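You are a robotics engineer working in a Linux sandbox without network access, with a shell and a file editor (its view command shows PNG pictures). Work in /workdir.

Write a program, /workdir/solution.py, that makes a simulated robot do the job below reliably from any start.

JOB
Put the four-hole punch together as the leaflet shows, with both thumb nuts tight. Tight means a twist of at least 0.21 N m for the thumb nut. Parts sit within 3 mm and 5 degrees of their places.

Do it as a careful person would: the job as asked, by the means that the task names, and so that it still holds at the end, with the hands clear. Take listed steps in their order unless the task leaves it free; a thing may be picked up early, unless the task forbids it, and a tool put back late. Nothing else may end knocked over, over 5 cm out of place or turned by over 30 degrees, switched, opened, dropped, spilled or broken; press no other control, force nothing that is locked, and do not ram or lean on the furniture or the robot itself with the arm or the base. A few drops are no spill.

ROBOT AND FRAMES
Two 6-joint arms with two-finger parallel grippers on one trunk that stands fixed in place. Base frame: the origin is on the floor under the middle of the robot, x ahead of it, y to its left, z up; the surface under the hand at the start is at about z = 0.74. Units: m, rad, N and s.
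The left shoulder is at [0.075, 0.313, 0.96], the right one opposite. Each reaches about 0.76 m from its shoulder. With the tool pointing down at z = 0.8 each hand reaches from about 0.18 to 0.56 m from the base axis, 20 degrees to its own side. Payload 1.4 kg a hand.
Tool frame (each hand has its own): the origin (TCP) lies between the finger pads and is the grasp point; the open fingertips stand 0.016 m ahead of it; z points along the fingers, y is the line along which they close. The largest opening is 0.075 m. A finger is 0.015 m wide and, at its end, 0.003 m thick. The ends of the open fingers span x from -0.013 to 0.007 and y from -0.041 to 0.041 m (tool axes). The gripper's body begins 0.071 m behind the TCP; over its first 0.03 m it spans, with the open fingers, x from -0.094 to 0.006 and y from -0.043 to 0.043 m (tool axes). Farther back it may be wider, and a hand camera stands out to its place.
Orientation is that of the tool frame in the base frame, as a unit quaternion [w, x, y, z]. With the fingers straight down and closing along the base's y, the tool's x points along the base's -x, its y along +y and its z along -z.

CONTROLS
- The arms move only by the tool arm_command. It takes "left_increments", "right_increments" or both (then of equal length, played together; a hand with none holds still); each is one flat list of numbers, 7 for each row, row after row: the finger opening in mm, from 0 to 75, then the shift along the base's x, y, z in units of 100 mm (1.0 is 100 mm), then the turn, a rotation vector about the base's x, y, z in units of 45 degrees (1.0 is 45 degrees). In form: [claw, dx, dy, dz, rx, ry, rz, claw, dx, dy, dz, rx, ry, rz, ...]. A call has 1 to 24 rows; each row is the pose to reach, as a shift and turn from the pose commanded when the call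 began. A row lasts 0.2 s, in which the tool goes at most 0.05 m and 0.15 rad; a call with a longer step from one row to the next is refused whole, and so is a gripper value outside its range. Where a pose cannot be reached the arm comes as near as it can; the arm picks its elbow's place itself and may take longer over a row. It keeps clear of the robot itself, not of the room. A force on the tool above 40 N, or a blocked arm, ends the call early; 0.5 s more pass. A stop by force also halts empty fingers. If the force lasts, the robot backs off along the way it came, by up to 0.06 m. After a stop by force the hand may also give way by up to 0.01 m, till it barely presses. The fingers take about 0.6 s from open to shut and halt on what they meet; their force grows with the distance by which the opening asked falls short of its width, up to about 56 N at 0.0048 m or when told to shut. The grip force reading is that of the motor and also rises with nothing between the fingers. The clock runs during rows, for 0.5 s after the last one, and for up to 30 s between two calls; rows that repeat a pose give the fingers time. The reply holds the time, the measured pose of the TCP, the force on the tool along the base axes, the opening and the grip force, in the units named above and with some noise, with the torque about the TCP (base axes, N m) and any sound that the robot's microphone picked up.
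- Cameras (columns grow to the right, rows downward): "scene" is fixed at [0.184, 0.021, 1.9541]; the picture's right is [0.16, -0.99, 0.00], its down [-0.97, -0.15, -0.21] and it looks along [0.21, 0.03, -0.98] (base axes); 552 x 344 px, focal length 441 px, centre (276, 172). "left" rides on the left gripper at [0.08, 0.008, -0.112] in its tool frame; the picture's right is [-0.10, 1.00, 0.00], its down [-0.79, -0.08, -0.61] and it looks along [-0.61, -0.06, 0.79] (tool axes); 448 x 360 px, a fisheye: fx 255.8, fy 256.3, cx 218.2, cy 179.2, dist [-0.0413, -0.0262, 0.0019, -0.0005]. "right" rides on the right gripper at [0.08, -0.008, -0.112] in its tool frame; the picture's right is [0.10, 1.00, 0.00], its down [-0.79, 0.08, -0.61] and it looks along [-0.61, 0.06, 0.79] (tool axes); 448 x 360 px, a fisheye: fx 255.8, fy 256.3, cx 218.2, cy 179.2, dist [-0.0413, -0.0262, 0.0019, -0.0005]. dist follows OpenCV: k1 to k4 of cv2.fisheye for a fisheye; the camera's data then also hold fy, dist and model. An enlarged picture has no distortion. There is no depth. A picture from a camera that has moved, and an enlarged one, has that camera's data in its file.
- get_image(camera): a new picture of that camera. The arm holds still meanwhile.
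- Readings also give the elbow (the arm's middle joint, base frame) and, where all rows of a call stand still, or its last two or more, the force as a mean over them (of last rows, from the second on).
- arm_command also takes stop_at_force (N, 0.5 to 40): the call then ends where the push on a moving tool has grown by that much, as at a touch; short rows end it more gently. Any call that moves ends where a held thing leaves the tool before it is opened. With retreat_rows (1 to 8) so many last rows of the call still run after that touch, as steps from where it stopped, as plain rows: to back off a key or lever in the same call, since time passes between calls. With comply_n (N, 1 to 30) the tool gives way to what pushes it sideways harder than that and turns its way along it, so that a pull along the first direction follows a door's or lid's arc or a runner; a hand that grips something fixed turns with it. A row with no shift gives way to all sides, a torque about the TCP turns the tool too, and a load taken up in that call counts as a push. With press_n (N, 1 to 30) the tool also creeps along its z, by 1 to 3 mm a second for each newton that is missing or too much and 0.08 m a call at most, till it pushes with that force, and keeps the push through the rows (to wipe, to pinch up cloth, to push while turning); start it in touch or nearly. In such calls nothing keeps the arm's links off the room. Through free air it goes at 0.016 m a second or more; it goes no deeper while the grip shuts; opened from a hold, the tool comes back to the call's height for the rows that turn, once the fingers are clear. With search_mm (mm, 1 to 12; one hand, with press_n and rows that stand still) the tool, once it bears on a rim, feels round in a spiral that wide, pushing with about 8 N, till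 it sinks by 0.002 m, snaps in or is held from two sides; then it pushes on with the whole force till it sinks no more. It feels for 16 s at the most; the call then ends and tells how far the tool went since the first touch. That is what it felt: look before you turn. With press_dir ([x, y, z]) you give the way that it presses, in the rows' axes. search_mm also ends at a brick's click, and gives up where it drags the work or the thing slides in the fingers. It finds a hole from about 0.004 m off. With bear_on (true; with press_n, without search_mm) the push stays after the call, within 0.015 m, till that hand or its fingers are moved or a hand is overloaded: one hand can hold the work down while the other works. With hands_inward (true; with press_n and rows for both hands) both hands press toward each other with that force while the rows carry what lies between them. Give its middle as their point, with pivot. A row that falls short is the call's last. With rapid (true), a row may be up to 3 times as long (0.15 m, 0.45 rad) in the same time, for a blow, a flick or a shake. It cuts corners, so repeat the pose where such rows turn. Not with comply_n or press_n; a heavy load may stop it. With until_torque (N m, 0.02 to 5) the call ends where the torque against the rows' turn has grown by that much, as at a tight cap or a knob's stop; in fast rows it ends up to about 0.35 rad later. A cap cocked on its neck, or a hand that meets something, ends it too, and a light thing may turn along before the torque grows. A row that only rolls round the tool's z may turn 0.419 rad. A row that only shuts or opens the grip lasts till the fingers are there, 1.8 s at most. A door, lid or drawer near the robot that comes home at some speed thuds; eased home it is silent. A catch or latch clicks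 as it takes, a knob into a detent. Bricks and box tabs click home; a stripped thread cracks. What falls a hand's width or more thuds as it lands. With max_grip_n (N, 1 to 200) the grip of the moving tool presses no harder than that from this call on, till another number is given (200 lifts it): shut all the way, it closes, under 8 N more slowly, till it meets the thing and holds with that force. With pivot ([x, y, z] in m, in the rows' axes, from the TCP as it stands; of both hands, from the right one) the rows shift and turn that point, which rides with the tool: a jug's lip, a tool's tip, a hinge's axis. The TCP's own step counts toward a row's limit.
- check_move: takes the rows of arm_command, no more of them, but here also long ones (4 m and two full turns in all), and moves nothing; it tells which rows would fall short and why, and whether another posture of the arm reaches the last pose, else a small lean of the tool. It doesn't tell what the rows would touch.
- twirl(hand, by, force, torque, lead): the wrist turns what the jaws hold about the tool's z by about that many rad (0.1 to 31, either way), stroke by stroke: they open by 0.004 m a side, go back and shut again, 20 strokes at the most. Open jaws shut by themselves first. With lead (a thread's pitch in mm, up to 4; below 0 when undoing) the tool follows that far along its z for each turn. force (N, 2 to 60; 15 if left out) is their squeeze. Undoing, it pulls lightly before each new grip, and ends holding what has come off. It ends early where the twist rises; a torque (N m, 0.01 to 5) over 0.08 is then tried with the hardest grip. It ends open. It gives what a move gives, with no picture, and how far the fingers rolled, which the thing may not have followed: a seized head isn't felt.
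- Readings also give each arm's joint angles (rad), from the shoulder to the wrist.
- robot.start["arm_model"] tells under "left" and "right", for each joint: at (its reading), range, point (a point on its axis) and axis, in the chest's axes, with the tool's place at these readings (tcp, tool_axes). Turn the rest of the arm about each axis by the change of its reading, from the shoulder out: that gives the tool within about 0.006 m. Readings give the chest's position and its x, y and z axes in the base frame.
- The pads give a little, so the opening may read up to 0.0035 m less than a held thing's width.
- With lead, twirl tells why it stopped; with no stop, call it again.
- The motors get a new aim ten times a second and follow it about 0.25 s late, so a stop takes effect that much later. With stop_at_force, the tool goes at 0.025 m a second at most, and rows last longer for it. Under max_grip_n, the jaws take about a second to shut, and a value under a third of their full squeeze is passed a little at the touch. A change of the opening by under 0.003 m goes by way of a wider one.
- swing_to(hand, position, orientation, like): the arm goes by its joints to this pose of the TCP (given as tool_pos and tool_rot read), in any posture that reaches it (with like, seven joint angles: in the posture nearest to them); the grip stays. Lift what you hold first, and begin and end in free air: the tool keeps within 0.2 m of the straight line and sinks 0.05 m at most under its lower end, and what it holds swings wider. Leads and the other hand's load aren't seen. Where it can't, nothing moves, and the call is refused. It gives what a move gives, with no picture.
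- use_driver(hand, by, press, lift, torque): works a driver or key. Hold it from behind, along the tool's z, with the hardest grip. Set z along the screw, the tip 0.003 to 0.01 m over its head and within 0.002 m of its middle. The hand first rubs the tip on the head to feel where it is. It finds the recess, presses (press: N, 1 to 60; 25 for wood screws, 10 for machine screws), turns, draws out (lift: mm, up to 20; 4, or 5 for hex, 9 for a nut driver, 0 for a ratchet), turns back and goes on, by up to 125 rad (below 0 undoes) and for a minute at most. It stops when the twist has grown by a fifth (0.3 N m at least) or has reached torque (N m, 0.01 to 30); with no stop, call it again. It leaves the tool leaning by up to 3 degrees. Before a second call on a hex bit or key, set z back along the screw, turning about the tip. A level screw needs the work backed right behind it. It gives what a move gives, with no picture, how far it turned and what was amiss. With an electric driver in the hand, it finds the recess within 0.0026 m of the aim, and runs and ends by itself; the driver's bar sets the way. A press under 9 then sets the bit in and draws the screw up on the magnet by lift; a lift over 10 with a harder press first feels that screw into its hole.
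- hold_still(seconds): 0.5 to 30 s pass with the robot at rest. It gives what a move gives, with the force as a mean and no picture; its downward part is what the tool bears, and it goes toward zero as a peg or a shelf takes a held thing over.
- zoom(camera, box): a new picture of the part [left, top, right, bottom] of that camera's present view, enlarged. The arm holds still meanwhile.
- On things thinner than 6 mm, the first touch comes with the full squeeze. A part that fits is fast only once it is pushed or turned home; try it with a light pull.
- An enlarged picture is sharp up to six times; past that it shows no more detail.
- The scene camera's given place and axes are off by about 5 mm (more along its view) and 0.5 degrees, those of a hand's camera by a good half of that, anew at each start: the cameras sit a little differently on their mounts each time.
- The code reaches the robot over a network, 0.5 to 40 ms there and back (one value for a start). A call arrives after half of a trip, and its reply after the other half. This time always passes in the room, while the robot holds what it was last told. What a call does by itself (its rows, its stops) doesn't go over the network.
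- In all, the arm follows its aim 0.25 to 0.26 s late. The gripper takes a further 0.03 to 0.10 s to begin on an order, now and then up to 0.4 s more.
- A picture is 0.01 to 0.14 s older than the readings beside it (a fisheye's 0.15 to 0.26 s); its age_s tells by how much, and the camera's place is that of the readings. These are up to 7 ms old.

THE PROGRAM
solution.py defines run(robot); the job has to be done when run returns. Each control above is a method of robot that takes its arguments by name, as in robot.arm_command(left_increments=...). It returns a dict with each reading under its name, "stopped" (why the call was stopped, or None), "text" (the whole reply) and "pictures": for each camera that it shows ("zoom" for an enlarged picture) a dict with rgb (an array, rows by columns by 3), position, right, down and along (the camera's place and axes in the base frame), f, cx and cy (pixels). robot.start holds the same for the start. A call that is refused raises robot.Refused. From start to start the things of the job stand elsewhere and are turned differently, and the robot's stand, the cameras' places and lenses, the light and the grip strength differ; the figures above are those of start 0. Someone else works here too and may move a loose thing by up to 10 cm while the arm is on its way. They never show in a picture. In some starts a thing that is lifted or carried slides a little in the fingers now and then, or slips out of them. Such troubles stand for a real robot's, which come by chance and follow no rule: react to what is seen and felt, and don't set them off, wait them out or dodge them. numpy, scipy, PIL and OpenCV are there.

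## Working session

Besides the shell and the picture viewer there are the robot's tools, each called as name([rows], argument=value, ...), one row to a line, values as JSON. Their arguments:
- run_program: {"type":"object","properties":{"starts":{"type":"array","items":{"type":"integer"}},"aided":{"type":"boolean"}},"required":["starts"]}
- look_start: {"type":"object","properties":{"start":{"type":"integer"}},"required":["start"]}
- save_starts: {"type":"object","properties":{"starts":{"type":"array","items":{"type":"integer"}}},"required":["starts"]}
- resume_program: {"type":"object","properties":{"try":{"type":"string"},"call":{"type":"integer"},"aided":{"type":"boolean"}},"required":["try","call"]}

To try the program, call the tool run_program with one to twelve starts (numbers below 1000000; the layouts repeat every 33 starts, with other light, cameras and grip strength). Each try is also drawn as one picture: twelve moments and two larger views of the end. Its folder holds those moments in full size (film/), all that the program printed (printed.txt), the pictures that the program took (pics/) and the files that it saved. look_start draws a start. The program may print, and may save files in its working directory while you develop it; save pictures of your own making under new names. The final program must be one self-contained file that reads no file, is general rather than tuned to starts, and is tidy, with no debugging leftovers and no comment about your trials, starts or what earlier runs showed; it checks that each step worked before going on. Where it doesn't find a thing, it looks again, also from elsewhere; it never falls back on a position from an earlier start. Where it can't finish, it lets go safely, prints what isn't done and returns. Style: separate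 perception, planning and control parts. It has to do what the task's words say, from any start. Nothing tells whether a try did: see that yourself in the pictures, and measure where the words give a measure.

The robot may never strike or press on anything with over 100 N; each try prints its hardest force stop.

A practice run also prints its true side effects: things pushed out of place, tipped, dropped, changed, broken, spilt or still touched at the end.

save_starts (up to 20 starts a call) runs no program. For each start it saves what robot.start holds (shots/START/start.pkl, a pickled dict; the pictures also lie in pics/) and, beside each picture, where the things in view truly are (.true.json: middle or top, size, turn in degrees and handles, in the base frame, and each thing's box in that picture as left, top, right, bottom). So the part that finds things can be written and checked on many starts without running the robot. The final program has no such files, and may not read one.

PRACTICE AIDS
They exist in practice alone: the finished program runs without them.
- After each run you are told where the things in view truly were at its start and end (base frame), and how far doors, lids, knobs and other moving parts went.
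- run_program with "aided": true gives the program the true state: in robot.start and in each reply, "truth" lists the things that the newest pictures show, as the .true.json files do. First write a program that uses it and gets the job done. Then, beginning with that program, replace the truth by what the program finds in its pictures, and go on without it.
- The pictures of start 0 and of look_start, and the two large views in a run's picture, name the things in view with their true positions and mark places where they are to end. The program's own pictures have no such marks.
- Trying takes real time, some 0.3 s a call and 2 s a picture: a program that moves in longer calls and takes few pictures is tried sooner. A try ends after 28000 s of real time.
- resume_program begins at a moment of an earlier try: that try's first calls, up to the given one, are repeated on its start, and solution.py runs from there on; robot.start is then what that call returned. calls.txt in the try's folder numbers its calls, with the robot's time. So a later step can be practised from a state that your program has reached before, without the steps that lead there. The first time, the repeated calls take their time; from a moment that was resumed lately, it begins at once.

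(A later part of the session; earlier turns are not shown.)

```bash
cd /workdir && grep -h " done paper\| done guide\| done handle" runs/042_*/log.txt | cut -c12-120; echo; awk '$3>=280 && $3<=290' runs/042_start20/log.txt | cut -c12-160;  awk '$3>=264 && $3<=275' runs/042_start22/log.txt | cut -c12-160
```

```text
 287  done paper bed 53 2 0.84 [18.   8.   7.5 -1.   0.1  1.7] False no truth
 289  done paper bed 55 3 0.85 [17.8  5.7  8.  -1.2  0.1  2.2] False no truth
 342  done paper bed 60 2 0.89 [16.4 -1.8  1.7 -2.1  3.1 -1. ] False no truth
 344  done paper bed 62 3 0.80 [22.   2.1  7.2 -2.1  3.7 -1.3] False no truth
 397  done paper bed 67 2 0.82 [54.7 -3.  -0.9 -2.6  9.  -3.9] False no truth
 399  done paper bed 69 3 0.64 [-0.1  3.9  2.3  0.3 -2.2  3.2] False no truth
 454  done paper bed 74 2 0.97 [-27.5   3.2   7.    1.2  -0.2  -1.3] True no truth
 536  done guide bar 100 2 0.93 [10.5  0.  -1.2  0.3  0.1 -0. ] True no truth
 252  done paper bed 43 2 0.84 [ 7.6  1.8  2.8 -0.3  0.4  0.1] True no truth
 334  done guide bar 68 2 0.95 [21.  -0.1  1.4  0.5 -0.1  0.1] True no truth
 955  done handle bar 169 2 0.78 [18.8  1.3 -1.2 -1.1  0.1  0.4] True no truth
 272  done paper bed 46 2 0.70 [ 9.9  2.3 -1.  -0.   4.   2.5] False no truth
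 274  done paper bed 48 3 0.61 [-1.1  2.9  0.4 -0.   4.   2.3] False no truth
 327  done paper bed 53 2 0.63 [-16.1   1.2  -1.2   5.4  -5.5  -4.5] False no truth
 330  done paper bed 55 3 0.62 [-221.    -2.8   -0.6   -0.7    6.2    1.6] False no truth
 383  done paper bed 60 2 0.68 [-9.9  0.  -2.1  0.9  1.6  1.1] True no truth
 535  done guide bar 114 2 0.39 [165.3   0.7   3.2   1.3   0.4   2.1] False no truth
 537  done guide bar 116 3 0.34 [84.6  1.3  2.3 -1.3  0.5  0.3] True no truth
 617  done guide bar 130 2 0.80 [-25.3   0.3  -0.1   1.7  -1.3  -1. ] True no truth
 271  done paper bed 49 2 0.79 [14.8  1.5 -2.7 -0.2  0.   0.6] True no truth
 348  done guide bar 75 2 0.94 [-11.5   1.2   3.8  -0.3  -0.3  -0.5] True no truth
1206  done handle bar 249 2 0.83 [ 6.8 -6.5  4.3 -0.7 -0.7  1.3] True no truth
 242  done paper bed 46 2 0.83 [19.   4.1  3.7  0.4  0.5  1.1] True no truth
 360  done guide bar 78 2 0.94 [22.6 -1.3 -0.4  0.8 -0.1 -0.1] True no truth
 250  done paper bed 46 2 0.86 [-0.1  3.2  6.2  0.8 -0.2 -0.4] True no truth
 328  done guide bar 71 2 0.92 [18.1 -1.7 -1.2  0.1  0.6 -0.1] True no truth
 794  done handle bar 158 2 0.89 [10.3 -2.4  0.6 -1.2  0.4  0.4] True no truth
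 630  done paper bed 56 2 0.91 [ 8.6  5.5 -1.   0.3 -0.3  0.5] True no truth
 704  done guide bar 81 2 0.93 [15.1 -0.3  1.8  0.1  0.2 -0.4] True no truth
1135  done handle bar 164 2 0.77 [ 2.7 -1.6  4.1 -0.4  0.5  0.4] True no truth
 253  done paper bed 48 2 0.96 [11.2  3.6  5.7  0.1  0.4  0.2] True no truth
 331  done guide bar 74 2 0.96 [24.5 -0.1  0.9  0.2  0.3  0.1] True no truth
 988  done handle bar 159 2 0.90 [16.4 -1.1 -5.  -0.7  0.7  0.4] True no truth
 239  done paper bed 41 2 0.81 [-0.2  6.9 10.1  0.5 -0.2  0.2] True no truth
 314  done guide bar 66 2 0.94 [ 5.8  1.2 -0.6  0.  -0.5 -0.6] True no truth
 895  done handle bar 156 2 0.88 [13.5 -5.9  4.8  1.   1.1  0.8] True no truth
 298  done paper bed 53 2 0.83 [17.6  2.2  1.5  0.1 -0.2  0.8] True no truth
 392  done guide bar 81 2 0.95 [17.1 -0.9 -1.7  0.5  0.1 -0.3] True no truth
1172  done handle bar 202 2 0.89 [13.3 -0.3 -1.1  0.7  1.2  0.3] True no truth
 248  done paper bed 43 2 0.98 [ 8.5  1.4  0.8  0.5  0.7 -0. ] True no truth
 329  done guide bar 68 2 0.93 [14.9  0.9  2.2 -0.  -0.5  0. ] True no truth
 929  done handle bar 157 2 0.88 [15.5  2.3  9.2 -0.  -0.8  0.4] True no truth

 281  held [-0.8  0.   9.5] [-6.  -2.7  1.8  0.  -0.1 -0.2] 0.76 no truth
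 281   gap [-0.4  2.1] [-3.1 -8.  -2.8 -0.6 -1.4  0.8] [-1.0, 0.8, -0.5]
 285  ray 0.90 -> 0.94 [ 2.4 -2.2 -3.5  0.3  1.1  1. ]
 285  ref 0.94 896 [-3.8 -1.8 -9.  -0.9  0.9  1.6]
 285  lengthwise 0.89 0.4
 287  ray 0.67 -> 0.75 [-3.4 -5.4 -3.2  2.8 -3.6 -2.5]
 287  ray 0.75 -> 0.77 [-2.1 -1.7 -1.7  2.3 -3.1 -2.3]
 287  ray 0.77 -> 0.79 [-1.2 -0.6 -0.9  0.   0.   0. ]
 287  ref 0.79 946 [-10.8 -14.   -1.5   5.5  -5.7  -6.6]
 287  slid 0.80 -> 0.85 [ 0.2  4.5 -0.1]
 287  ray 0.85 -> 0.88 [-0.6  5.4 -1.  -1.1  1.4  0.7]
 287  lengthwise 0.88 -6.1
 287  seat wide 0.84 -> 0.84 [18.   8.   7.5 -1.   0.1  1.7] [17.9  7.9  7.5 -1.   0.1  1.7]
 287  done paper bed 53 2 0.84 [18.   8.   7.5 -1.   0.1  1.7] False no truth
 289  ray 0.76 -> 0.81 [ 0.9 -1.6  1.1  1.5  1.6 -1.3]
 289  ray 0.81 -> 0.83 [ 0.1  1.3 -0.   1.5  1.7 -1.6]
 289  ref 0.83 949 [ 7.5 -3.9  0.3  2.4  9.3 -1.9]
 289  slid 0.81 -> 0.91 [-0.4 -7.5  0.1]
 289  lengthwise 0.91 10.4
 289  seat wide 0.85 -> 0.85 [17.8  5.7  8.  -1.2  0.1  2.2] [17.7  5.7  8.  -1.2  0.1  2.2]
 289  done paper bed 55 3 0.85 [17.8  5.7  8.  -1.2  0.1  2.2] False no truth
 289 SETBACK the paper bed doesn't sit right
 289 SETBACK no paper bed is within reach
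 264  held [-0.5  0.2  9.6] [-10.2  -4.7   2.2   0.   -0.1  -0.7] 0.93 no truth
 264   gap [2.9 2.9] [ 0.   0.1 -0.1 -1.9  0.5  2.9] [-0.8, 0.2, -2.8]
 266  held [-0.5  0.2  9.6] [-11.3  -0.8   2.4   0.2  -0.1  -0.8] 0.94 no truth
 266   gap [0.7 2.2] [ 0.4 -4.5  0.7 -0.5  0.5  1.5] [-0.5, -0.8, 0.5]
 270  slid 0.79 -> 0.83 [-2.3 -1.9 -0. ]
 270  ray 0.79 -> 0.89 [ 2.1 -2.2 -0.9 -0.9 -0.8  0.1]
 270  ref 0.89 551 [ 3.  -3.   0.3  3.1 -1.7 -0.3]
 270  lengthwise 0.81 -1.1
 272  ref 0.68 1256 [-2.5  1.8  0.4  3.5  3.8  0.1]
 272  slid 0.68 -> 0.68 [-2.3 -1.9 -0. ]
 272  lengthwise 0.68 0.1
 272  seat wide 0.49 -> 0.70 [-0.4  6.9 -7.9  1.2  0.5 -0. ] [ 9.9  2.3 -1.  -0.   4.   2.5]
 272  done paper bed 46 2 0.70 [ 9.9  2.3 -1.  -0.   4.   2.5] False no truth
 274  slid 0.56 -> 0.60 [-5.7 -4.8 -0. ]
 274  ray 0.60 -> 0.64 [ 1.3  0.2 -0.2 -1.3 -9.9 -6.8]
 274  ref 0.64 1316 [ -2.6   8.8  -0.2  -9.1 -18.1  -8.5]
 274  slid 0.60 -> 0.67 [ 3.5  2.9 -0. ]
 274  lengthwise 0.67 12.1
 274  seat wide 0.45 -> 0.61 [  5.7   7.8 -16.5   1.1  -0.1   0.1] [-1.1  2.9  0.4 -0.   4.   2.3]
 274  done paper bed 48 3 0.61 [-1.1  2.9  0.4 -0.   4.   2.3] False no truth
 274 SETBACK the paper bed doesn't sit right
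 274 SETBACK no paper bed is within reach
```

```bash
cd /workdir && for s in 21 25 29 31; do rm -f runs/042_start$s/dbg/{held,ref,pre}*.pkl; done; rm -f runs/042_*/dbg/held*.pkl; du -sh runs runs/042_start24/*; cat src/e_scene.py
```

```text
3.5G	runs
from d_calib import *  #DBG


# =============================================================================
# Perception: finding the things on the table
# =============================================================================

# The spread of a pose that is known to lie flat at its height.
LEVEL = np.array([1e-4, 1e-4, 0.05, 0.01, 0.01, 1e-5])


class Chart:
    """A grid over the table, seen from above: rows run along x, columns along y."""

    CORNER, SIZE = np.array([0.10, -0.80]), np.array([0.76, 1.60])

    def __init__(self, cell):
        self.cell = cell
        self.shape = tuple(np.round(self.SIZE / cell).astype(int))

    def point(self, index):
        """The x and y of a cell given by its flat index."""
        return self.CORNER + np.stack(np.unravel_index(index, self.shape), -1) * self.cell

    def pixels(self, points):
        return ((np.asarray(points)[..., :2] - self.CORNER) / self.cell)[..., ::-1]

    def disc(self, radius):
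        steps = np.arange(-int(radius / self.cell), int(radius / self.cell) + 1) * self.cell
        return (np.hypot(*np.meshgrid(steps, steps)) <= radius).astype(np.uint8)

    def votes(self, sheets, height):
        """How many pictures show each material in each cell of the level plane at that height."""
        plane = np.array([[0, self.cell, self.CORNER[0]], [self.cell, 0, self.CORNER[1]],
                          [0, 0, TABLE + height], [0, 0, 1]])
        one_vote = np.eye(8, dtype=np.uint8).view(np.uint64)[:, 0]
        total = np.zeros(self.shape, np.uint64)
        for sheet in sheets:
            warp = sheet.lens @ inverse(sheet.shot.tool @ sheet.shot.model.mount)[:3] @ plane
            total += one_vote[cv2.warpPerspective(sheet.materials, warp, self.shape[::-1],
                                                  flags=cv2.WARP_INVERSE_MAP | cv2.INTER_NEAREST)]
        return total.view(np.uint8).reshape(self.shape + (8,)).astype(np.float32)

    def shares(self, sheets, height, doubt=0.01):
        """The share of the pictures that show each material, less where there are few."""
        votes = self.votes(sheets, height)
        return votes / (votes[..., BARE:].sum(2, keepdims=True) + doubt)

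    def match(self, share, box, yaws, within=True):
        """The level pose, within a mask, at which a rectangle is best filled by a share and best stands out."""
        steps = np.arange(-0.21, 0.2101, self.cell)
        best = (-np.inf, None)
        near_robot = int((0.2 - self.CORNER[0]) / self.cell)
        for yaw in yaws:
            local = grid(steps, steps) @ about(2, yaw)[:2, :2]
            outside = (np.abs(local - box[:2].mean(1)) - np.diff(box[:2])[:, 0] / 2).max(1)
            inner, rim = outside < 0, (outside >= 0) & (outside < 14 * MM)
            kernel = np.float32(inner / inner.sum() - 0.7 * rim / rim.sum()).reshape(len(steps), -1)
            response = cv2.filter2D(share, -1, kernel, borderType=cv2.BORDER_REPLICATE) * within
            response[:near_robot] = 0
            if response.max() > best[0]:
                best = (response.max(), on_table(*self.point(response.argmax()), yaw))
        return best


class Relief:
    """The height of all things over the table, widened by each of a few clearances."""

    CLEARANCES = np.array([0, 2, 4, 6, 10, 14, 20]) * MM

    def __init__(self, things):
        self.chart = Chart(2 * MM)
        heights = np.full(self.chart.shape, TABLE, np.float32)
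        pieces = [(piece[:, 2].max() + (3 * MM if thing.kind.small and not thing.seated else 0), piece)
                  for thing in things for piece in thing.pieces]
        for top, piece in sorted(pieces, key=lambda pair: pair[0]):
            paint_hull(heights, self.chart.pixels(piece), float(top))
        self.layers = np.array([cv2.dilate(heights, self.chart.disc(c + 1e-6)).ravel() for c in self.CLEARANCES])

    def depths(self, poses, points):
        """For each layer and pose, how far the deepest of the points lies under the relief."""
        x, y, z = np.moveaxis(np.float32(poses[:, :3, :3]) @ np.float32(points.T) + np.float32(poses[:, :3, 3:]), 1, 0)
        rows, columns = (np.clip((values - low) / self.chart.cell + 0.5, 0, size - 1).astype(np.int32)
                         for values, low, size in zip((x, y), self.chart.CORNER, self.chart.shape))
        cells = rows * self.chart.shape[1] + columns
        return np.array([(layer[cells] - z).max(1) for layer in self.layers])

    def room(self, model, tools, opening):
        """The clearance around the hand at each tool pose; below zero where it would touch."""
        fingers = self.depths(tools, Gripper.finger_skin(opening)) < -1.2 * MM
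        body = self.depths(tools, Gripper.body_skin(model.mount)) < -4 * MM
        return np.r_[-MM, self.CLEARANCES][(fingers[:-2] & body[2:]).sum(0)]

    def blocks_view(self, model, tools, height):
        """Whether something hides the grasp point of each tool pose from the camera, raised by a height."""
        eyes = raised(tools @ model.mount, height)[:, :3, 3]
        parts = np.linspace(0.15, 1, 12)[:, None, None]
        points = (parts * eyes + (1 - parts) * tools[:, :3, 3]).reshape(-1, 3)
        return (self.depths(shift(points), np.zeros((1, 3)))[2] > 0).reshape(len(parts), -1).any(0)


@dataclass
class Sheet:
    """The materials in one picture, less those that known things account for."""

    shot: Shot
    lens: np.ndarray
    materials: np.ndarray


def sheets_of(shots, known=()):
    return [Sheet(shot, np.array([[view.focal, 0, view.centre[0]], [0, view.focal, view.centre[1]], [0, 0, 1]]),
                  view.unexplained(known)) for shot in shots for view in shot.views()]


def align_wrist(model, shots):
    """Find the wrist's offsets roughly: those at which the pictures agree best on the coloured things."""
    chart, sheets = Chart(7 * MM), sheets_of(shots)

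    def agreement(offsets):
        model.errors = model.USUAL.copy()
        model.errors[3:6] = offsets
        model.errors[9:12] -= model.miss_in_middle(model.errors)
        votes = chart.votes(sheets, 12 * MM)
        coloured = votes[..., BLUE:STEEL]
        return (coloured * (coloured - 1)).sum() / (1 + ((votes[..., BARE:].sum(2) - 1) * coloured.sum(2)).sum())

    best = np.zeros(3)
    for joint, step, count in ((0, 0.03, 7), (1, 0.02, 5), (2, 0.02, 5), (0, 0.012, 3), (1, 0.01, 2), (2, 0.01, 2)):
        best = max(best + np.outer(np.arange(-count, count + 1) * step, np.eye(3)[joint]), key=agreement)
    agreement(best)


def spot_large(shots, kind, known, materials=(), heights=(0,), table=None, count=1):
    """Rough places for a bar or a rack by its colour, the likeliest first.

    It may show other materials too, lie at one of several heights, and have to lie on a mask of the table.
    """
    chart, box, sheets = Chart(6 * MM), kind.shape.boxes[0], sheets_of(shots, known)
    within = True if table is None else cv2.erode(cv2.resize(np.uint8(table), chart.shape[::-1]), chart.disc(13 * MM))
    shares = [chart.shares(sheets, height + 0.7 * box[2, 1], 0.3)[..., [kind.materials[0], *materials]].sum(2)
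              for height in heights]
    alike = [thing for thing in known if thing.kind.materials[0] == kind.materials[0]]
    for _ in range(count):
        for share, thing in itertools.product(shares, alike):
            paint_hull(share, chart.pixels(thing.pieces[0]), 0)
        score, place = max((chart.match(share, box, np.radians(np.arange(-90, 90, 3)), within) for share in shares),
                           key=lambda match: match[0])
        log('spot', kind.name, '%.2f' % score, place[:2, 3] * 1e3, '%.0f' % np.degrees(yaw_of(place)))  #DBG
        if score < 0.3:
            return
        alike.append(Thing(kind, place))
        yield Thing(kind, place)


def end_for_end(thing):
    """The pose of a bar turned round within its own outline."""
    middle = shift(thing.shape.middle)
    return thing.place @ middle @ pose(about(2, np.pi)) @ inverse(middle)


def sight(shots, things, reach, swing=0.0):
    """Find bars and racks by their edges in each shot that shows enough of them."""
    sightings = []
    for shot in shots:
        for thing in things:
            views = [view.crop(thing.bounds, reach + 0.2 * swing) for view in shot.views() if view.takes_in(thing)]
            others = [other for other in things if other is not thing]
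            if sum(Trace.of(view, thing.shape, thing.place, others).lengths.sum() for view in views) > 350:
                fit = locate(views, thing.shape, thing.place, [0.02] * 3 + [reach] * 3, reach, others, swing)
                if fit.share > 0.45:
                    sightings.append(Sighting.of(shot.model, shot.posture, thing, views[0].camera, fit))
    return sightings


def best_reading(shots, choices, others=()):
    """Of several things that fill one outline, the one whose holes the pictures show."""
    scores = np.zeros(len(choices))
    nudges = grid([0], [0], [0], *[[-1.5 * MM, 0, 1.5 * MM]] * 2, [0])
    for view in views_of(shots):
        view = view.crop(choices[0].bounds, 5 * MM)
        for index, thing in enumerate(choices):
            holes = Shape(rims=thing.shape.rims / MM)
            length = Trace.of(view, holes, thing.place, others).lengths.sum()
            if length > 20:
                scores[index] += length * (edge_scores([view], holes, thing.place, nudges, MM, others).max() - 0.3)
    log('reading', [t.kind.name for t in choices], scores)  #DBG
    return choices[scores.argmax()]


def right_way_round(shots, thing, kinds, others):
    ways = [Thing(kind, place) for kind in kinds for place in (thing.place, end_for_end(thing))]
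    return best_reading(shots, ways, others)


def find_coloured_bars(models, shots, known):
    """Find the three bars that stand out by their colour, and calibrate the arms by them."""
    bars = []
    for kind in (BASE, BED, HANDLE):
        bars += spot_large(shots, kind, known + bars)
    calibrate(models, sight(shots, bars, 18 * MM, 0.04))
    for bar in bars:
        if not bar.kind.reversible:
            bar.place = right_way_round(shots, bar, [bar.kind], [other for other in bars if other is not bar]).place
    calibrate(models, sight(shots, bars, 5 * MM))
    return bars


def resting(thing, others):
    """The pose in which a thing, let fall straight down, lies lowest on the table and the others."""
    middle = thing.middle
    level = shift(middle) @ pose(rotation_onto(thing.place[:3, 2], UP)) @ shift(-middle) @ thing.place
    leans = np.zeros((1, 3)) if thing.kind.small else grid(np.arange(-3, 4) * 0.1, np.arange(-30, 31) * 0.01, [0])
    places = shift(middle) @ pose(turn(leans @ level[:3, :3].T)) @ shift(-middle) @ level
    depths = Relief(others).depths(places, thing.shape.skin)[1]
    best = (depths + 10 * MM * np.abs(leans[:, 0])).argmin()
    return raised(places[best], depths[best])


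def find_bar(shots, kind, known, table, heights=np.arange(4) * 20 * MM, hints=()):
    """Find one bar, which may lie on other things or near one of some hinted poses; None if it isn't seen."""
    spread, fits = [0.1, 0.05, 0.05, 0.01, 0.01, 0.005], []
    for place in hints:
        views = best_views(shots, carry(place, kind.shape.middle), 0.22, 6)
        fits.append(locate(views, kind.shape, place, spread, 10 * MM, known, level=False))
    for bar in spot_large(shots, kind, known, heights=heights, table=table, count=4):
        views = best_views(shots, bar.middle, 0.22, 6)
        flat = locate(views, bar.shape, bar.place, LEVEL, 12 * MM, known, 0.04)
        if np.mean([other.contains(carry(flat.place, bar.shape.skin), 0) for other in known], 1).max() < 0.1:
            fits.append(replace(flat, share=flat.share + 0.05))
        for reach in (12 * MM, 5 * MM) if len(heights) > 1 else ():
            fits.append(locate(views, bar.shape, resting(bar, known), spread, reach, known, 3 * reach, reach > 5 * MM))
            bar.place = fits[-1].place
        if any(fit.share > 0.6 for fit in fits):
            break
    fit = max(fits, key=lambda fit: fit.share, default=None)
    if fit: log('bar fits', ['%.2f' % f.share for f in fits], fit.place[:3, 3] * 1e3); show('bar', best_views(shots, fit.place[:3, 3], 0.22, 3), [Thing(kind, fit.place)])  #DBG
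    if fit is None or fit.share < 0.35:
        return None
    bar = Thing(kind, fit.place)
    return bar if kind.reversible else right_way_round(shots, bar, [kind], known)


def find_punch(shots, parts, others, table):
    """The pose of the base, first of the parts, with the rest of them on it; None if it isn't seen."""
    punch = as_one(parts)
    materials = [part.kind.materials[0] for part in parts[1:] if not part.kind.small]
    seen = next(spot_large(shots, BASE, others, materials, table=table), None)
    views = best_views(shots, (seen or parts[0]).middle, 0.25, 6)
    places = [punch.place] + ([] if seen is None else [seen.place, end_for_end(seen)])
    fits = [locate(views, punch.shape, place, LEVEL, 15 * MM, others, 0.04) for place in places]
    fit = max(fits, key=lambda fit: fit.share)
    log('punch fits', ['%.2f' % f.share for f in fits], twist_between(punch.place, fit.place) * 1e3)  #DBG
    return fit.place if fit.share > 0.3 else None


def find_racks(shots, known):
    racks = []
    while len(racks) < 2 and (rack := next(spot_large(shots, DIE_RACK, known + racks), None)):
        views = best_views(shots, rack.middle, 0.15, 6)
        rack.place = refine(views, Shape([PLATE]), rack.place, LEVEL, 6 * MM, known).place
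        racks.append(right_way_round(shots, rack, (DIE_RACK, PIN_RACK), known))
    return racks


def find_leaflet(shots, known):
    """Find the leaflet by the red bars in its lowest row of pictures, then by its lines."""
    chart = Chart(6 * MM)
    share = np.ascontiguousarray(chart.shares(sheets_of(shots, known), 47 * MM, 0.5)[..., RED])
    score, place = chart.match(share, np.array([[16, 38], [-177, 85]]) * MM, np.radians(np.arange(-30, 31, 3)))
    views = best_views(shots, carry(place, [0.04, 0, 0.07]), 0.35, 5, known)
    fit = locate(views, LEAFLET.shape, place @ LEAFLET_LEAN, LEVEL, 70 * MM, known, 0.15)
    log('leaflet %.2f %.2f' % (score, fit.share), place[:2, 3] * 1e3, fit.place[:2, 3] * 1e3, '%.0f' % np.degrees(yaw_of(fit.place)))  #DBG
    return Thing(LEAFLET, fit.place) if fit.share > 0.35 else None


def bare_table(shots):
    """A mask, on the finest chart, of where the table top is."""
    chart = Chart(8 * MM)
    bare = np.uint8(chart.shares(sheets_of(shots), 0, 0.5)[..., BARE] > 0.6)
    _, labels, sizes, _ = cv2.connectedComponentsWithStats(cv2.morphologyEx(bare, cv2.MORPH_OPEN, chart.disc(16 * MM)))
    top = np.zeros(Chart(2 * MM).shape, np.uint8)
    paint_hull(top, 4 * np.argwhere(labels == 1 + sizes[1:, cv2.CC_STAT_AREA].argmax())[:, ::-1], 1)
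    return top > 0


def best_views(shots, point, radius, count, others=()):
    """The views that show a point in the most detail, cropped to a radius around it."""
    around = point + grid(*[[-8 * MM, 8 * MM]] * 2, [0])
    ranked = []
    for view in views_of(shots):
        if view.local(point)[2] > 0.05 and view.shows(view.project(around)).all():
            hidden = np.zeros(len(around), bool)
            for other in others:
                if np.linalg.norm(other.middle - point) < 0.25:
                    hidden |= other.hides(around, view.eye)
            size = np.linalg.norm(point - view.eye) / view.focal
            ranked.append((size * (1 + 2 * hidden.mean()), len(ranked), view))
    return [view.crop([point], radius) for _, _, view in sorted(ranked)[:count]]


# -- small parts ----------------------------------------------------------------

# How much each material at a pixel speaks for a piece of a small part; bright steel mirrors what is near.
LOOKS_MIRROR = np.array([0, 0, 0, -0.1, -0.1, -0.05, 0.6, 0])
LOOKS_STEEL = np.array([0, -0.1, 0, -0.5, -0.5, -0.3, 1, 0.1])
LOOKS_BLACK = np.array([0, -0.8, 0.4, -1, -1, -1, 0.4, 1])
LOOKS_BRASS = np.array([0, -1, -1, 1, -1, -0.3, -0.7, -0.3])
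LOOKS_WIRE = np.array([0, -0.3, -0.5, 1, -0.5, 0, -0.3, 0])
LOOKS = {DIE: (LOOKS_MIRROR, LOOKS_STEEL), COLLAR: (LOOKS_BLACK,), NUT: (LOOKS_BRASS, LOOKS_BRASS),
         SPRING: (LOOKS_WIRE,), PIN: (LOOKS_MIRROR, LOOKS_BLACK)}
SUNK_IN_SEAT = {DIE: 7 * MM, SPRING: 3 * MM, PIN: 14 * MM}
CLEAR_EVIDENCE = {DIE: 220, COLLAR: 450, NUT: 700, SPRING: 250, PIN: 200}


def tipped_axes(kind):
    """Directions in which the axis of a small part can point when it leans or lies."""
    tilts = {PIN: (30, 45, 58, 70, 82, 110), DIE: (22, 50, 90, 110, 150), NUT: (20, 42, 90, 138, 160)}.get(kind, (22, 50, 90))
    axes = []
    for tilt in np.radians(tilts):
        count = round((36 if kind is PIN else 14) * np.sin(tilt))
        axes += [about(2, yaw) @ about(1, tilt) @ UP for yaw in np.arange(count) * 2 * np.pi / count]
    return axes


@dataclass
class Guess:
    """A small part that may rest on a floor, the evidence for it, and by how many pixels each view disagrees."""

    thing: Thing
    floor: float
    evidence: float
    colour: float
    edges: float
    nudges: list

    @property
    def plausible(self):
        evidence, edges = (58, 0.14) if self.thing.kind is SPRING else (85, 0.3)
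        return self.clear or (self.evidence > evidence and self.edges > edges and self.colour > 0.19)

    @property
    def clear(self):
        return self.evidence > CLEAR_EVIDENCE[self.thing.kind] and self.edges > 0.5


class Inspection:
    """Weighs what a few views show at one spot against the known kinds of small part."""

    STEP = 1.2 * MM
    OFFSETS = grid(*[np.arange(-8, 9)] * 2)

    def __init__(self, views, others, floors=()):
        self.views, self.floors = views, list(floors)
        self.others = [other for other in others if any(view.takes_in(other) for view in views)]
        self.materials = [view.unexplained(self.others) for view in views]

    def maps(self, view, materials, thing):
        """For each offset across a view: the area of fitting colour and the length of fitting edge.

        Beside each stands the most that it could be; all are in millimetres.
        """
        size = view.pixel_size(thing.middle)
        step, pieces = self.STEP / size, thing.pieces
        corner = view.project(thing.middle) - 32 * step
        canvas = np.zeros((65, 65), np.uint8)
        for index in np.argsort([-np.linalg.norm(piece.mean(0) - view.eye) for piece in pieces]):
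            paint_hull(canvas, (view.project(pieces[index]) - corner) / step, int(index) + 1)
        rows, columns = np.nonzero(cv2.erode(canvas, np.ones((2, 2), np.uint8)))
        looks = np.array(LOOKS[thing.kind])[canvas[rows, columns] - 1] * (self.STEP / MM) ** 2
        moves = self.OFFSETS[:, None] * step
        pixels = np.float32(corner + (np.c_[columns, rows] - 0.5) * step) + np.float32(moves)
        seen = cv2.remap(materials, pixels, None, cv2.INTER_NEAREST, borderValue=HIDDEN)
        trace = Trace.of(view, thing.shape, thing.place, self.others).thinned(120)
        edges = trace.support(trace.pixels + moves, self.STEP) if len(trace.points) else 0 * moves[:, 0, 0]
        return np.stack(np.broadcast_arrays(looks[np.arange(len(rows)), seen].sum(1), looks.max(1).sum(),
                                            edges * size / MM, trace.lengths.sum() * size / MM), -1)

    def weigh(self, thing, floor, shifts):
        """The best of some shifts for a thing; each view may be off by a little."""
        weight = 1.0 if thing.kind is SPRING else 4.0
        lowest = thing.corners[:, 2].min() + shifts[:, 2] - floor
        total = -1500 * np.maximum(lowest, 0) - 50000 * np.maximum(-lowest - 1.5 * MM, 0)
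        choices = []
        for view, materials in zip(self.views, self.materials):
            maps = self.maps(view, materials, thing)
            step = self.STEP / view.pixel_size(thing.middle)
            moves = (view.project(thing.middle + shifts) - view.project(thing.middle)) / step
            nudges = self.OFFSETS - moves[:, None]
            scores = maps @ [1, 0, weight, -0.33 * weight] - 12 * np.square(nudges).sum(2)
            total += scores.max(1) / len(self.views)
            choices.append((maps[scores.argmax(1)], nudges[np.arange(len(shifts)), scores.argmax(1)] * step))
        best = total.argmax()
        colour, area, edges, length = sum(maps[best] for maps, _ in choices) + 1e-9
        return Guess(Thing(thing.kind, shift(shifts[best]) @ thing.place), floor, total[best], colour / area,
                     edges / length, [nudges[best] for _, nudges in choices])

    def polish(self, guess, tilt):
        """Fit a guess to the edges; the tilt is how freely its axis may turn."""
        thing = guess.thing
        views = [view.nudged(nudge) for view, nudge in zip(self.views, guess.nudges)]
        fit = refine(views, thing.shape, thing.place, [tilt] * 3 + [0.002, 0.002, 0.001], 1.5 * MM, self.others)
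        return self.weigh(Thing(thing.kind, fit.place), guess.floor, np.zeros((1, 3)))

    def with_axis(self, kind, axis, point):
        """The best guess for a part that rests with its bulk near a point; None if that is too high or low."""
        bottom, top = kind.shape.cylinders[-1, 2:4]
        place = pose(rotation_onto(UP, axis), point) @ shift([0, 0, -(bottom + top) / 2])
        floors = [floor for other in self.others for floor in other.floors_under(point, SUNK_IN_SEAT.get(kind))]
        steps, guesses = np.arange(-3, 4) * 2 * MM, []
        for floor in [TABLE] + [floor for floor in floors + self.floors if floor > TABLE + 8 * MM]:
            clear = carry(place, kind.shape.corners)[:, 2].min() - floor
            if (abs(axis[2]) > 0.99 and floor == TABLE) or -10 * MM < clear < 15 * MM:
                guesses.append(self.weigh(Thing(kind, raised(place, -clear)), floor,
                                          grid(steps, steps, np.arange(3) * 2.5 * MM)))
        guesses = [guess for guess in guesses if not any(other.fills(guess.thing.bulk) for other in self.others)]
        return max(guesses, key=lambda guess: guess.evidence, default=None)

    def propped(self, thing):
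        """Whether a part that leans has something to lean on."""
        if abs(thing.place[2, 2]) < 0.35:
            return True
        return any(other.contains(thing.corners, 4 * MM).any() for other in self.others)

    def ranked(self, point, kinds, thorough=False):
        """Guesses at a small part near a point, the likeliest first; one that clearly stands is rarely doubted."""
        standing = [self.with_axis(kind, axis, point) for kind in kinds
                    for axis in ([UP] if kind.reversible else [UP, -UP])]
        guesses = [self.polish(guess, 0.01) for guess in standing if guess]
        best = max(guesses, key=lambda guess: guess.evidence, default=None)
        if best and best.edges > 0.15 and best.evidence > -20 and (thorough or not best.clear):
            tipped = [self.with_axis(kind, axis, point) for kind in kinds for axis in tipped_axes(kind)]
            for guess in sorted(filter(None, tipped), key=lambda guess: -guess.evidence)[:6]:
                guess = self.polish(self.polish(guess, 0.15), 0.15)
                guess.evidence -= 15 if self.propped(guess.thing) else 150
                guesses.append(guess)
        return sorted(guesses, key=lambda guess: -guess.evidence)


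def blobs(shots, known):
    """Points where the pictures agree on a small patch that nothing known accounts for.

    Each comes with its clearness and the kinds of part that have its colour, the clearest first.
    """
    chart, sheets, found = Chart(3 * MM), sheets_of(shots, known), []
    heights = np.array([6, 12, 17, 23, 31, 43, 50, 61]) * MM
    palettes = ((STEEL, (DIE, COLLAR)), (BLACK, (COLLAR, PIN, DIE)), (YELLOW, (NUT, SPRING)))
    core, ring = chart.disc(6.5 * MM), chart.disc(27 * MM) - np.pad(chart.disc(18 * MM), 3)
    kernel = np.float32(np.pad(core, 7) / core.sum() - 1.6 * ring / ring.sum())
    layers = [chart.shares(sheets, height, 1.0) for height in heights]
    for material, kinds in palettes:
        stack = np.array([cv2.filter2D(layer[..., material], -1, kernel) for layer in layers])
        response = stack.max(0)
        for index in np.flatnonzero((response > 0.2) & (response == cv2.dilate(response, chart.disc(12 * MM)))):
            height = heights[stack.reshape(len(heights), -1)[:, index].argmax()]
            found.append((response.flat[index], np.r_[chart.point(index), TABLE + height], kinds))
    return sorted(found, key=lambda blob: -blob[0])


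def find_small_parts(shots, known, wanted, chances):
    """The small parts that the shots show besides the known things; wanted counts them by kind.

    The chances, on the finest chart, tell how likely a part is at each place.
    """
    found, open_kinds, misses = [], dict(wanted), 0
    solid = [thing for thing in known if thing.kind not in (DIE_RACK, PIN_RACK)]
    for clearness, point, kinds in blobs(shots, known):
        kinds, parts = [kind for kind in kinds if open_kinds.get(kind)], [thing for _, thing in found]
        column, row = Chart(2 * MM).pixels(point).astype(int)
        chance = chances[row, column]
        if not (kinds and chance) or any(part.contains(point[None], 5 * MM)[0] for part in parts) or any(
                thing.contains(point[None], 0)[0] for thing in solid):
            continue
        views = best_views(shots, point, 55 * MM, 4, known + parts)
        guesses = Inspection(views, known + parts).ranked(point, kinds) if len(views) > 1 else []
        guess = guesses[0] if guesses and guesses[0].plausible else None
        if len(views) > 1: log('blob %.2f' % clearness, (point - TABLE * UP) * 1e3, len(views), 'OK' if guess else '--', ' | '.join('%s t%.0f %.0f c%.2f e%.2f' % (g.thing.kind.name, np.degrees(g.thing.tilt), g.evidence, g.colour, g.edges) for g in guesses[:3]))  #DBG
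        if guess:
            found.append((guess.evidence * clearness * chance, guess.thing))
            open_kinds[guess.thing.kind] -= guess.evidence * chance > 0.6 * CLEAR_EVIDENCE[guess.thing.kind]
        misses += guess is None
        if misses > 40:
            break
    found.sort(key=lambda pair: -pair[0])
    return [thing for kind, count in wanted.items() for thing in [part for _, part in found if part.kind is kind][:count]]
```

View /workdir/runs/042_start24/film.png

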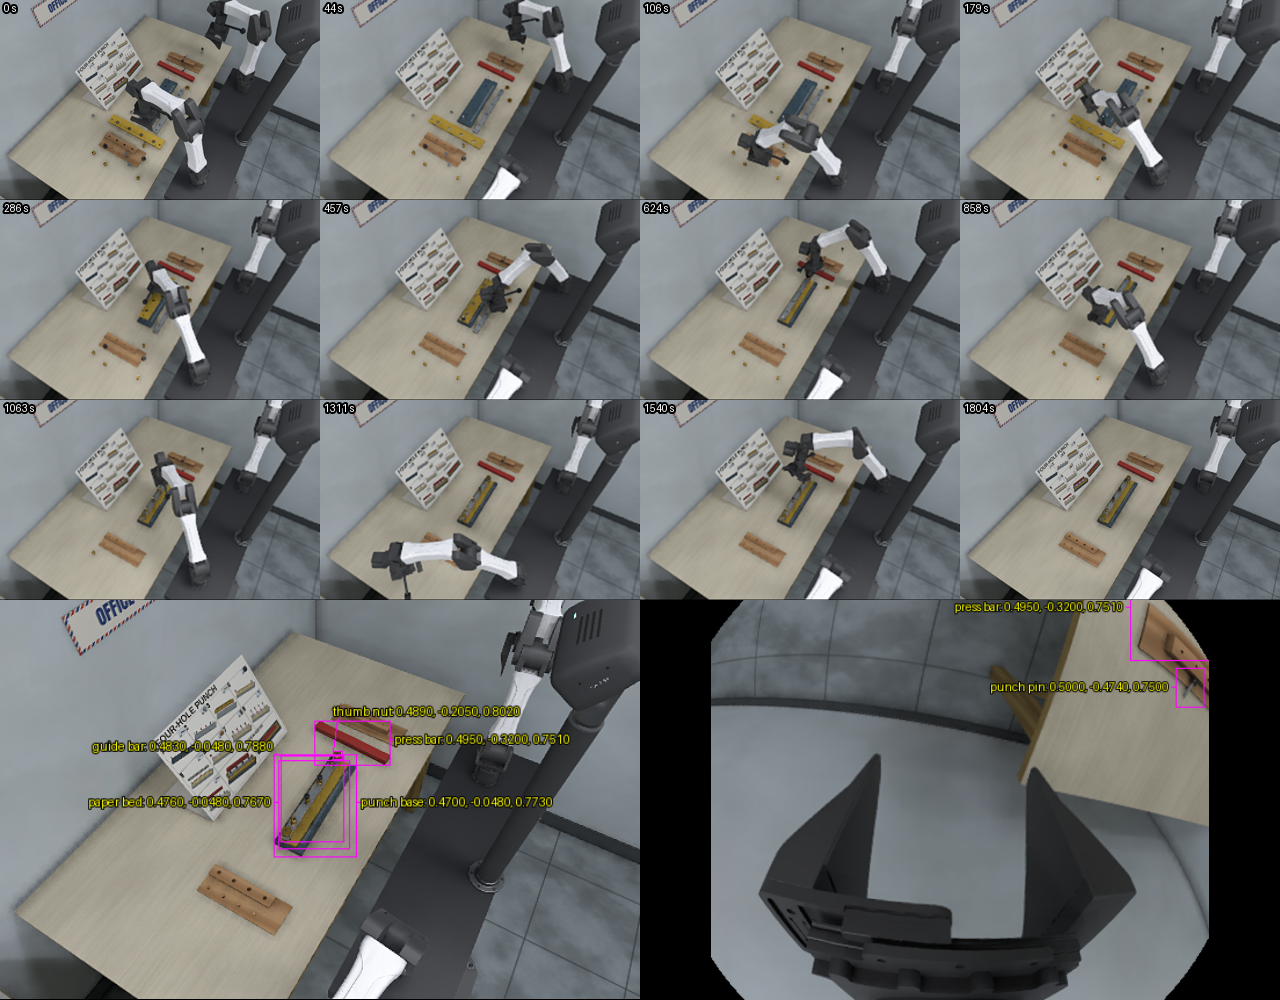

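```bash
cd /workdir && cat src/c_vision.py | sed -n 1,175p; cat dev/close.py | head -30; cat /tmp/w/ld.py; ls dev
```

```text
from b_shapes import *  #DBG


# =============================================================================
# Perception: pictures, colours and edges
# =============================================================================

def paint_hull(image, pixels, value):
    cv2.fillConvexPoly(image, cv2.convexHull(np.round(pixels * 8).astype(np.int32)), value, shift=3)


class View:
    """An enlarged picture with its camera's pose, the table's colour in it and a mask of the hand."""

    DIRECTIONS = 8

    def __init__(self, picture, camera, table=None, hand=()):
        self.rgb = np.asarray(picture["rgb"])
        self.focal = float(picture["f"])
        self.centre = np.array([picture["cx"], picture["cy"]]) - 0.5
        self.camera = camera
        self.table = table
        self.masked = self.silhouette(hand, 2 + 0.006 * self.focal)
        self._edge_maps = {}

    def crop(self, points, margin):
        """The part of the view within a margin, in metres, around some points."""
        pixels, size = self.project(points), np.array(self.rgb.shape[1::-1])
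        spare = margin / self.pixel_size(np.mean(points, 0)) + 8
        low = np.clip(pixels.min(0) - spare, 0, size - 32).astype(int)
        high = np.clip(pixels.max(0) + spare, low + 32, size).astype(int)
        window = np.s_[low[1]:high[1], low[0]:high[0]]
        cx, cy = self.centre - low + 0.5
        part = View(dict(rgb=self.rgb[window], f=self.focal, cx=cx, cy=cy), self.camera, self.table)
        part.masked = self.masked[window]
        if self.table is not None:
            part.materials = self.materials[window]
        return part

    def nudged(self, pixels):
        """The view with all that it projects moved by so many pixels."""
        view = copy.copy(self)
        view.centre = self.centre + pixels
        return view

    def moved(self, motion):
        view = copy.copy(self)
        view.camera = motion @ self.camera
        return view

    @property
    def eye(self):
        return self.camera[:3, 3]

    def local(self, points):
        return (np.asarray(points) - self.eye) @ self.camera[:3, :3]

    def project(self, points):
        local = self.local(points)
        return self.centre + self.focal * local[..., :2] / np.maximum(local[..., 2:], 5 * MM)

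    def rays(self, pixels):
        slopes = (np.asarray(pixels, float) - self.centre) / self.focal
        return unit(np.concatenate([slopes, np.ones_like(slopes[..., :1])], -1) @ self.camera[:3, :3].T)

    def ground(self, pixels, height):
        """Where the pixels' rays meet the level plane at that height."""
        rays = self.rays(pixels)
        return self.eye + rays * ((height - self.eye[2]) / np.minimum(rays[..., 2:], -1e-3))

    def pixel_size(self, point):
        return max(self.local(point)[2], 0.02) / self.focal

    def takes_in(self, thing):
        """Whether some of a thing may lie in the picture."""
        pixels = self.project(thing.bounds)
        return (pixels.min(0) < self.rgb.shape[1::-1]).all() and (pixels.max(0) > 0).all()

    def silhouette(self, pieces, margin=0):
        """A mask of convex pieces, grown by the margin in pixels."""
        mask = np.zeros(self.rgb.shape[:2], np.uint8)
        for corners in pieces:
            if self.local(corners)[:, 2].max() > 5 * MM:
                paint_hull(mask, self.project(corners), 1)
        size = 2 * int(round(margin)) + 1
        return cv2.dilate(mask, np.ones((size, size), np.uint8)) > 0

    def shows(self, pixels):
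        """Which pixels lie inside the picture and not on the hand."""
        height, width = self.rgb.shape[:2]
        inside = (pixels > 2).all(-1) & (pixels < [width - 3, height - 3]).all(-1)
        return inside & ~self.at(self.masked, pixels)

    def at(self, image, pixels):
        """The values of a picture-sized array at the nearest pixels."""
        columns = np.clip(pixels[..., 0] + 0.5, 0, image.shape[1] - 1).astype(int)
        rows = np.clip(pixels[..., 1] + 0.5, 0, image.shape[0] - 1).astype(int)
        return image[rows, columns]

    @cached_property
    def materials(self):
        """The material at each pixel, judged by its colour against the table's."""
        tone = np.log((cv2.GaussianBlur(self.rgb, (0, 0), 0.8).astype(np.float32) + 6) / np.float32(self.table + 6))
        tone = cv2.transform(tone, np.float32([[1, 0, -1], [1, -1, 0], [1 / 3, 1 / 3, 1 / 3]]))
        samples = tone[::6, ::6].reshape(-1, 3)
        bare = (np.abs(samples) < [0.15, 0.1, 0.6]).all(1)
        if bare.mean() > 0.2:
            tone -= np.median(samples[bare], 0)
        warm, red, light = cv2.split(tone)
        materials = np.full(warm.shape, BARE, np.uint8)
        materials[(warm < -0.1) | (light > 0.45)] = STEEL
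        materials[(light < -0.8) & (warm < 0.12)] = BLACK
        materials[(warm < -0.38) & (red < -0.15) & (light < -0.25)] = BLUE
        materials[(warm > 0.25) & (red > 0.11)] = WOOD
        materials[(warm > 0.22) & (red < 0.33 * warm)] = YELLOW
        materials[(red > 0.45) & (red > 0.7 * warm)] = RED
        materials[self.masked] = HIDDEN
        return materials

    def unexplained(self, things):
        """The materials, with those that known things account for hidden; the guide bar's top covers the bed."""
        materials = self.materials.copy()
        tops = [thing.bounds[1::2] for thing in things if thing.kind is GUIDE and thing.seated]
        for thing in things:
            if thing.kind.materials == (WOOD,) or not self.takes_in(thing):
                continue
            margin = min(2.5 * MM / self.pixel_size(thing.middle), 10) + 1
            covered = self.silhouette(thing.pieces, margin)
            if thing.kind is BED and tops:
                covered &= ~ndimage.minimum_filter(self.silhouette(tops), 2 * int(margin) + 1)
            own = np.isin(np.arange(8), thing.kind.materials + (BARE,))
            materials[covered] = np.where(own, HIDDEN, np.arange(8))[materials[covered]]
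        return materials

    @cached_property
    def smooth(self):
        return cv2.GaussianBlur(np.sqrt(self.rgb.astype(np.float32) / 255), (0, 0), 0.8)

    @cached_property
    def _gradient(self):
        """The strength of the edge at each pixel, and twice its direction as a unit vector."""
        gx = cv2.Sobel(self.smooth, cv2.CV_32F, 1, 0, scale=1 / 8)
        gy = cv2.Sobel(self.smooth, cv2.CV_32F, 0, 1, scale=1 / 8)
        add = np.ones((1, 3), np.float32)
        cosine, sine = cv2.transform(gx * gx - gy * gy, add), cv2.transform(2 * gx * gy, add)
        square = cv2.magnitude(cosine, sine) + 1e-12
        return np.sqrt(square), cosine / square, sine / square

    @cached_property
    def faint(self):
        """The strength of an edge that just stands out from the grain."""
        return max(0.008, 2.5 * float(np.median(self._gradient[0][::4, ::4])))

    def edge_maps(self, scale):
        """For each direction, a map (shrunk by the scale) of how near such an edge lies."""
        if scale not in self._edge_maps:
            strength, cosine, sine = self._gradient
            clear = strength ** 2 / (strength ** 2 + (2 * self.faint) ** 2)
            maps = []
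            for angle in np.arange(self.DIRECTIONS) * 2 * np.pi / self.DIRECTIONS:
                agree = np.maximum(cosine * float(np.cos(angle)) + sine * float(np.sin(angle)), 0)
                pooled = cv2.dilate(clear * agree ** 3, np.ones((scale, scale), np.uint8),
                                    anchor=(0, 0))[::scale, ::scale]
                maps.append(cv2.GaussianBlur(pooled, (3, 3), 0.7))
            self._edge_maps[scale] = np.array(maps)
        return self._edge_maps[scale]

    def nearest_edges(self, pixels, normals, reach):
        """The offset along each normal to the most likely edge, and that edge's strength."""
        steps = np.arange(-np.ceil(reach) - 2, np.ceil(reach) + 3)
        lines = (pixels[:, None] + normals[:, None] * steps[:, None]).astype(np.float32)
        profile = cv2.remap(self.smooth, lines[..., 0], lines[..., 1], cv2.INTER_LINEAR,
                            borderMode=cv2.BORDER_REPLICATE)
        slope = np.sqrt(np.square(profile[:, 2:] - profile[:, :-2]).sum(2)) / 2
        before, here, after = slope[:, :-2], slope[:, 1:-1], slope[:, 2:]
import sys; sys.path.insert(0,'/workdir/dev'); import lib
from sol import *
class R: pass
def load(run,tag='survey'):
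    D=pickle.load(open('/workdir/runs/%s/dbg/ck_%s.pkl'%(run,tag),'rb')); r=R(); r.start=D['start']; r.Refused=Exception
    return begin(r,(run,tag))[1]
if __name__=='__main__':
    s=int(sys.argv[1]); run='021_start%d'%s; scene=load(run); C=pickle.load(open('/workdir/runs/%s/dbg/close.pkl'%run,'rb'))
    for side,i,post,op,pics,truth,tool in C:
        arm=[a for a in scene.arms if a.side==side][0]; t=scene.things[i]; DBG['robot'].truth=truth
        if not t.kind.small: continue
        V=Shot(arm.model,post,op,pics).views(); I=Inspection(V,scene.besides(t))
        b=carry(t.place,[0,0,t.shape.cylinders[-1,2:4].mean()])
        g=I.identify(b,[t.kind])
        n=show('c',V,[g.thing] if g else [],'%s p%.0f'%(t.kind.name,np.degrees(np.arccos(-tool[2,2]))))
        print(s,n,t.kind.name,'tilt %.0f'%np.degrees(t.tilt),' | '.join('t%.0f %.0f c%.2f e%.2f' % (np.degrees(g.thing.tilt), g.evidence, g.colour, g.edges) for g in I.ranking[:3]), (g.thing.middle-t.middle)*1e3 if g else None)
import sys; sys.path.insert(0,'/workdir/dev'); import lib, close, glob
from sol import *
import sol
def load(kind,pat,runs=('033_start0','033_start9','033_start12')):
    out=[]
    for run in runs:
        scene=close.load(run); M={a.side=='left':a.model for a in scene.arms}
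        for f in sorted(glob.glob('runs/%s/dbg/%s*.pkl'%(run,pat))):
            D=pickle.load(open(f,'rb'))
            if kind is None or D.get('kind')==kind:
                if 'shots' in D: D['shots']=[Shot(M[bool(l)],p,o,pics) for l,p,o,pics in D['shots']]
                D['file']=f; D['scene']=scene; D['n']=int(f[-8:-4]); D['run']=run[4:]; out.append(D)
    return out
def sheet(ims,cols=4,size=400):
    ims=[cv2.resize(i,(size,size)) for i in ims]; ims+=[0*ims[0]]*(-len(ims)%cols)
    cv2.imwrite('/tmp/w/s.png',np.vstack([np.hstack(ims[i:i+cols]) for i in range(0,len(ims),cols)])[:,:,::-1])
def draw(v,shape,place,text='',others=()):
    im=v.rgb.copy()
    for u in Trace.of(v,shape,place,others).pixels: cv2.circle(im,(int(u[0]),int(u[1])),1,(255,0,255),-1)
    cv2.putText(im,text,(3,16),0,.55,(255,0,0),1); return im
__pycache__
backup
boot.py
boot2.py
cal1.py
cal2.py
cal3.py
cal4.py
cal5.py
calv.py
close.py
dbg.py
dims.py
ed.py
err1.py
err2.py
err3.py
ev.sh
fake.py
feelsim.py
fing.py
fit0.py
gam.py
guard.py
held.py
kin.py
lib.py
logs
meas.py
meas2.py
miss.py
mos.py
nuts.py
par.sh
pfit.py
pic.py
plan.py
plot.py
refs.py
replay.py
shapefit.py
sheet.py
small.py
snd.py
starts.json
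surv.py
trials.py
trunk.py
truth.py
truths.json
vis0.py
```

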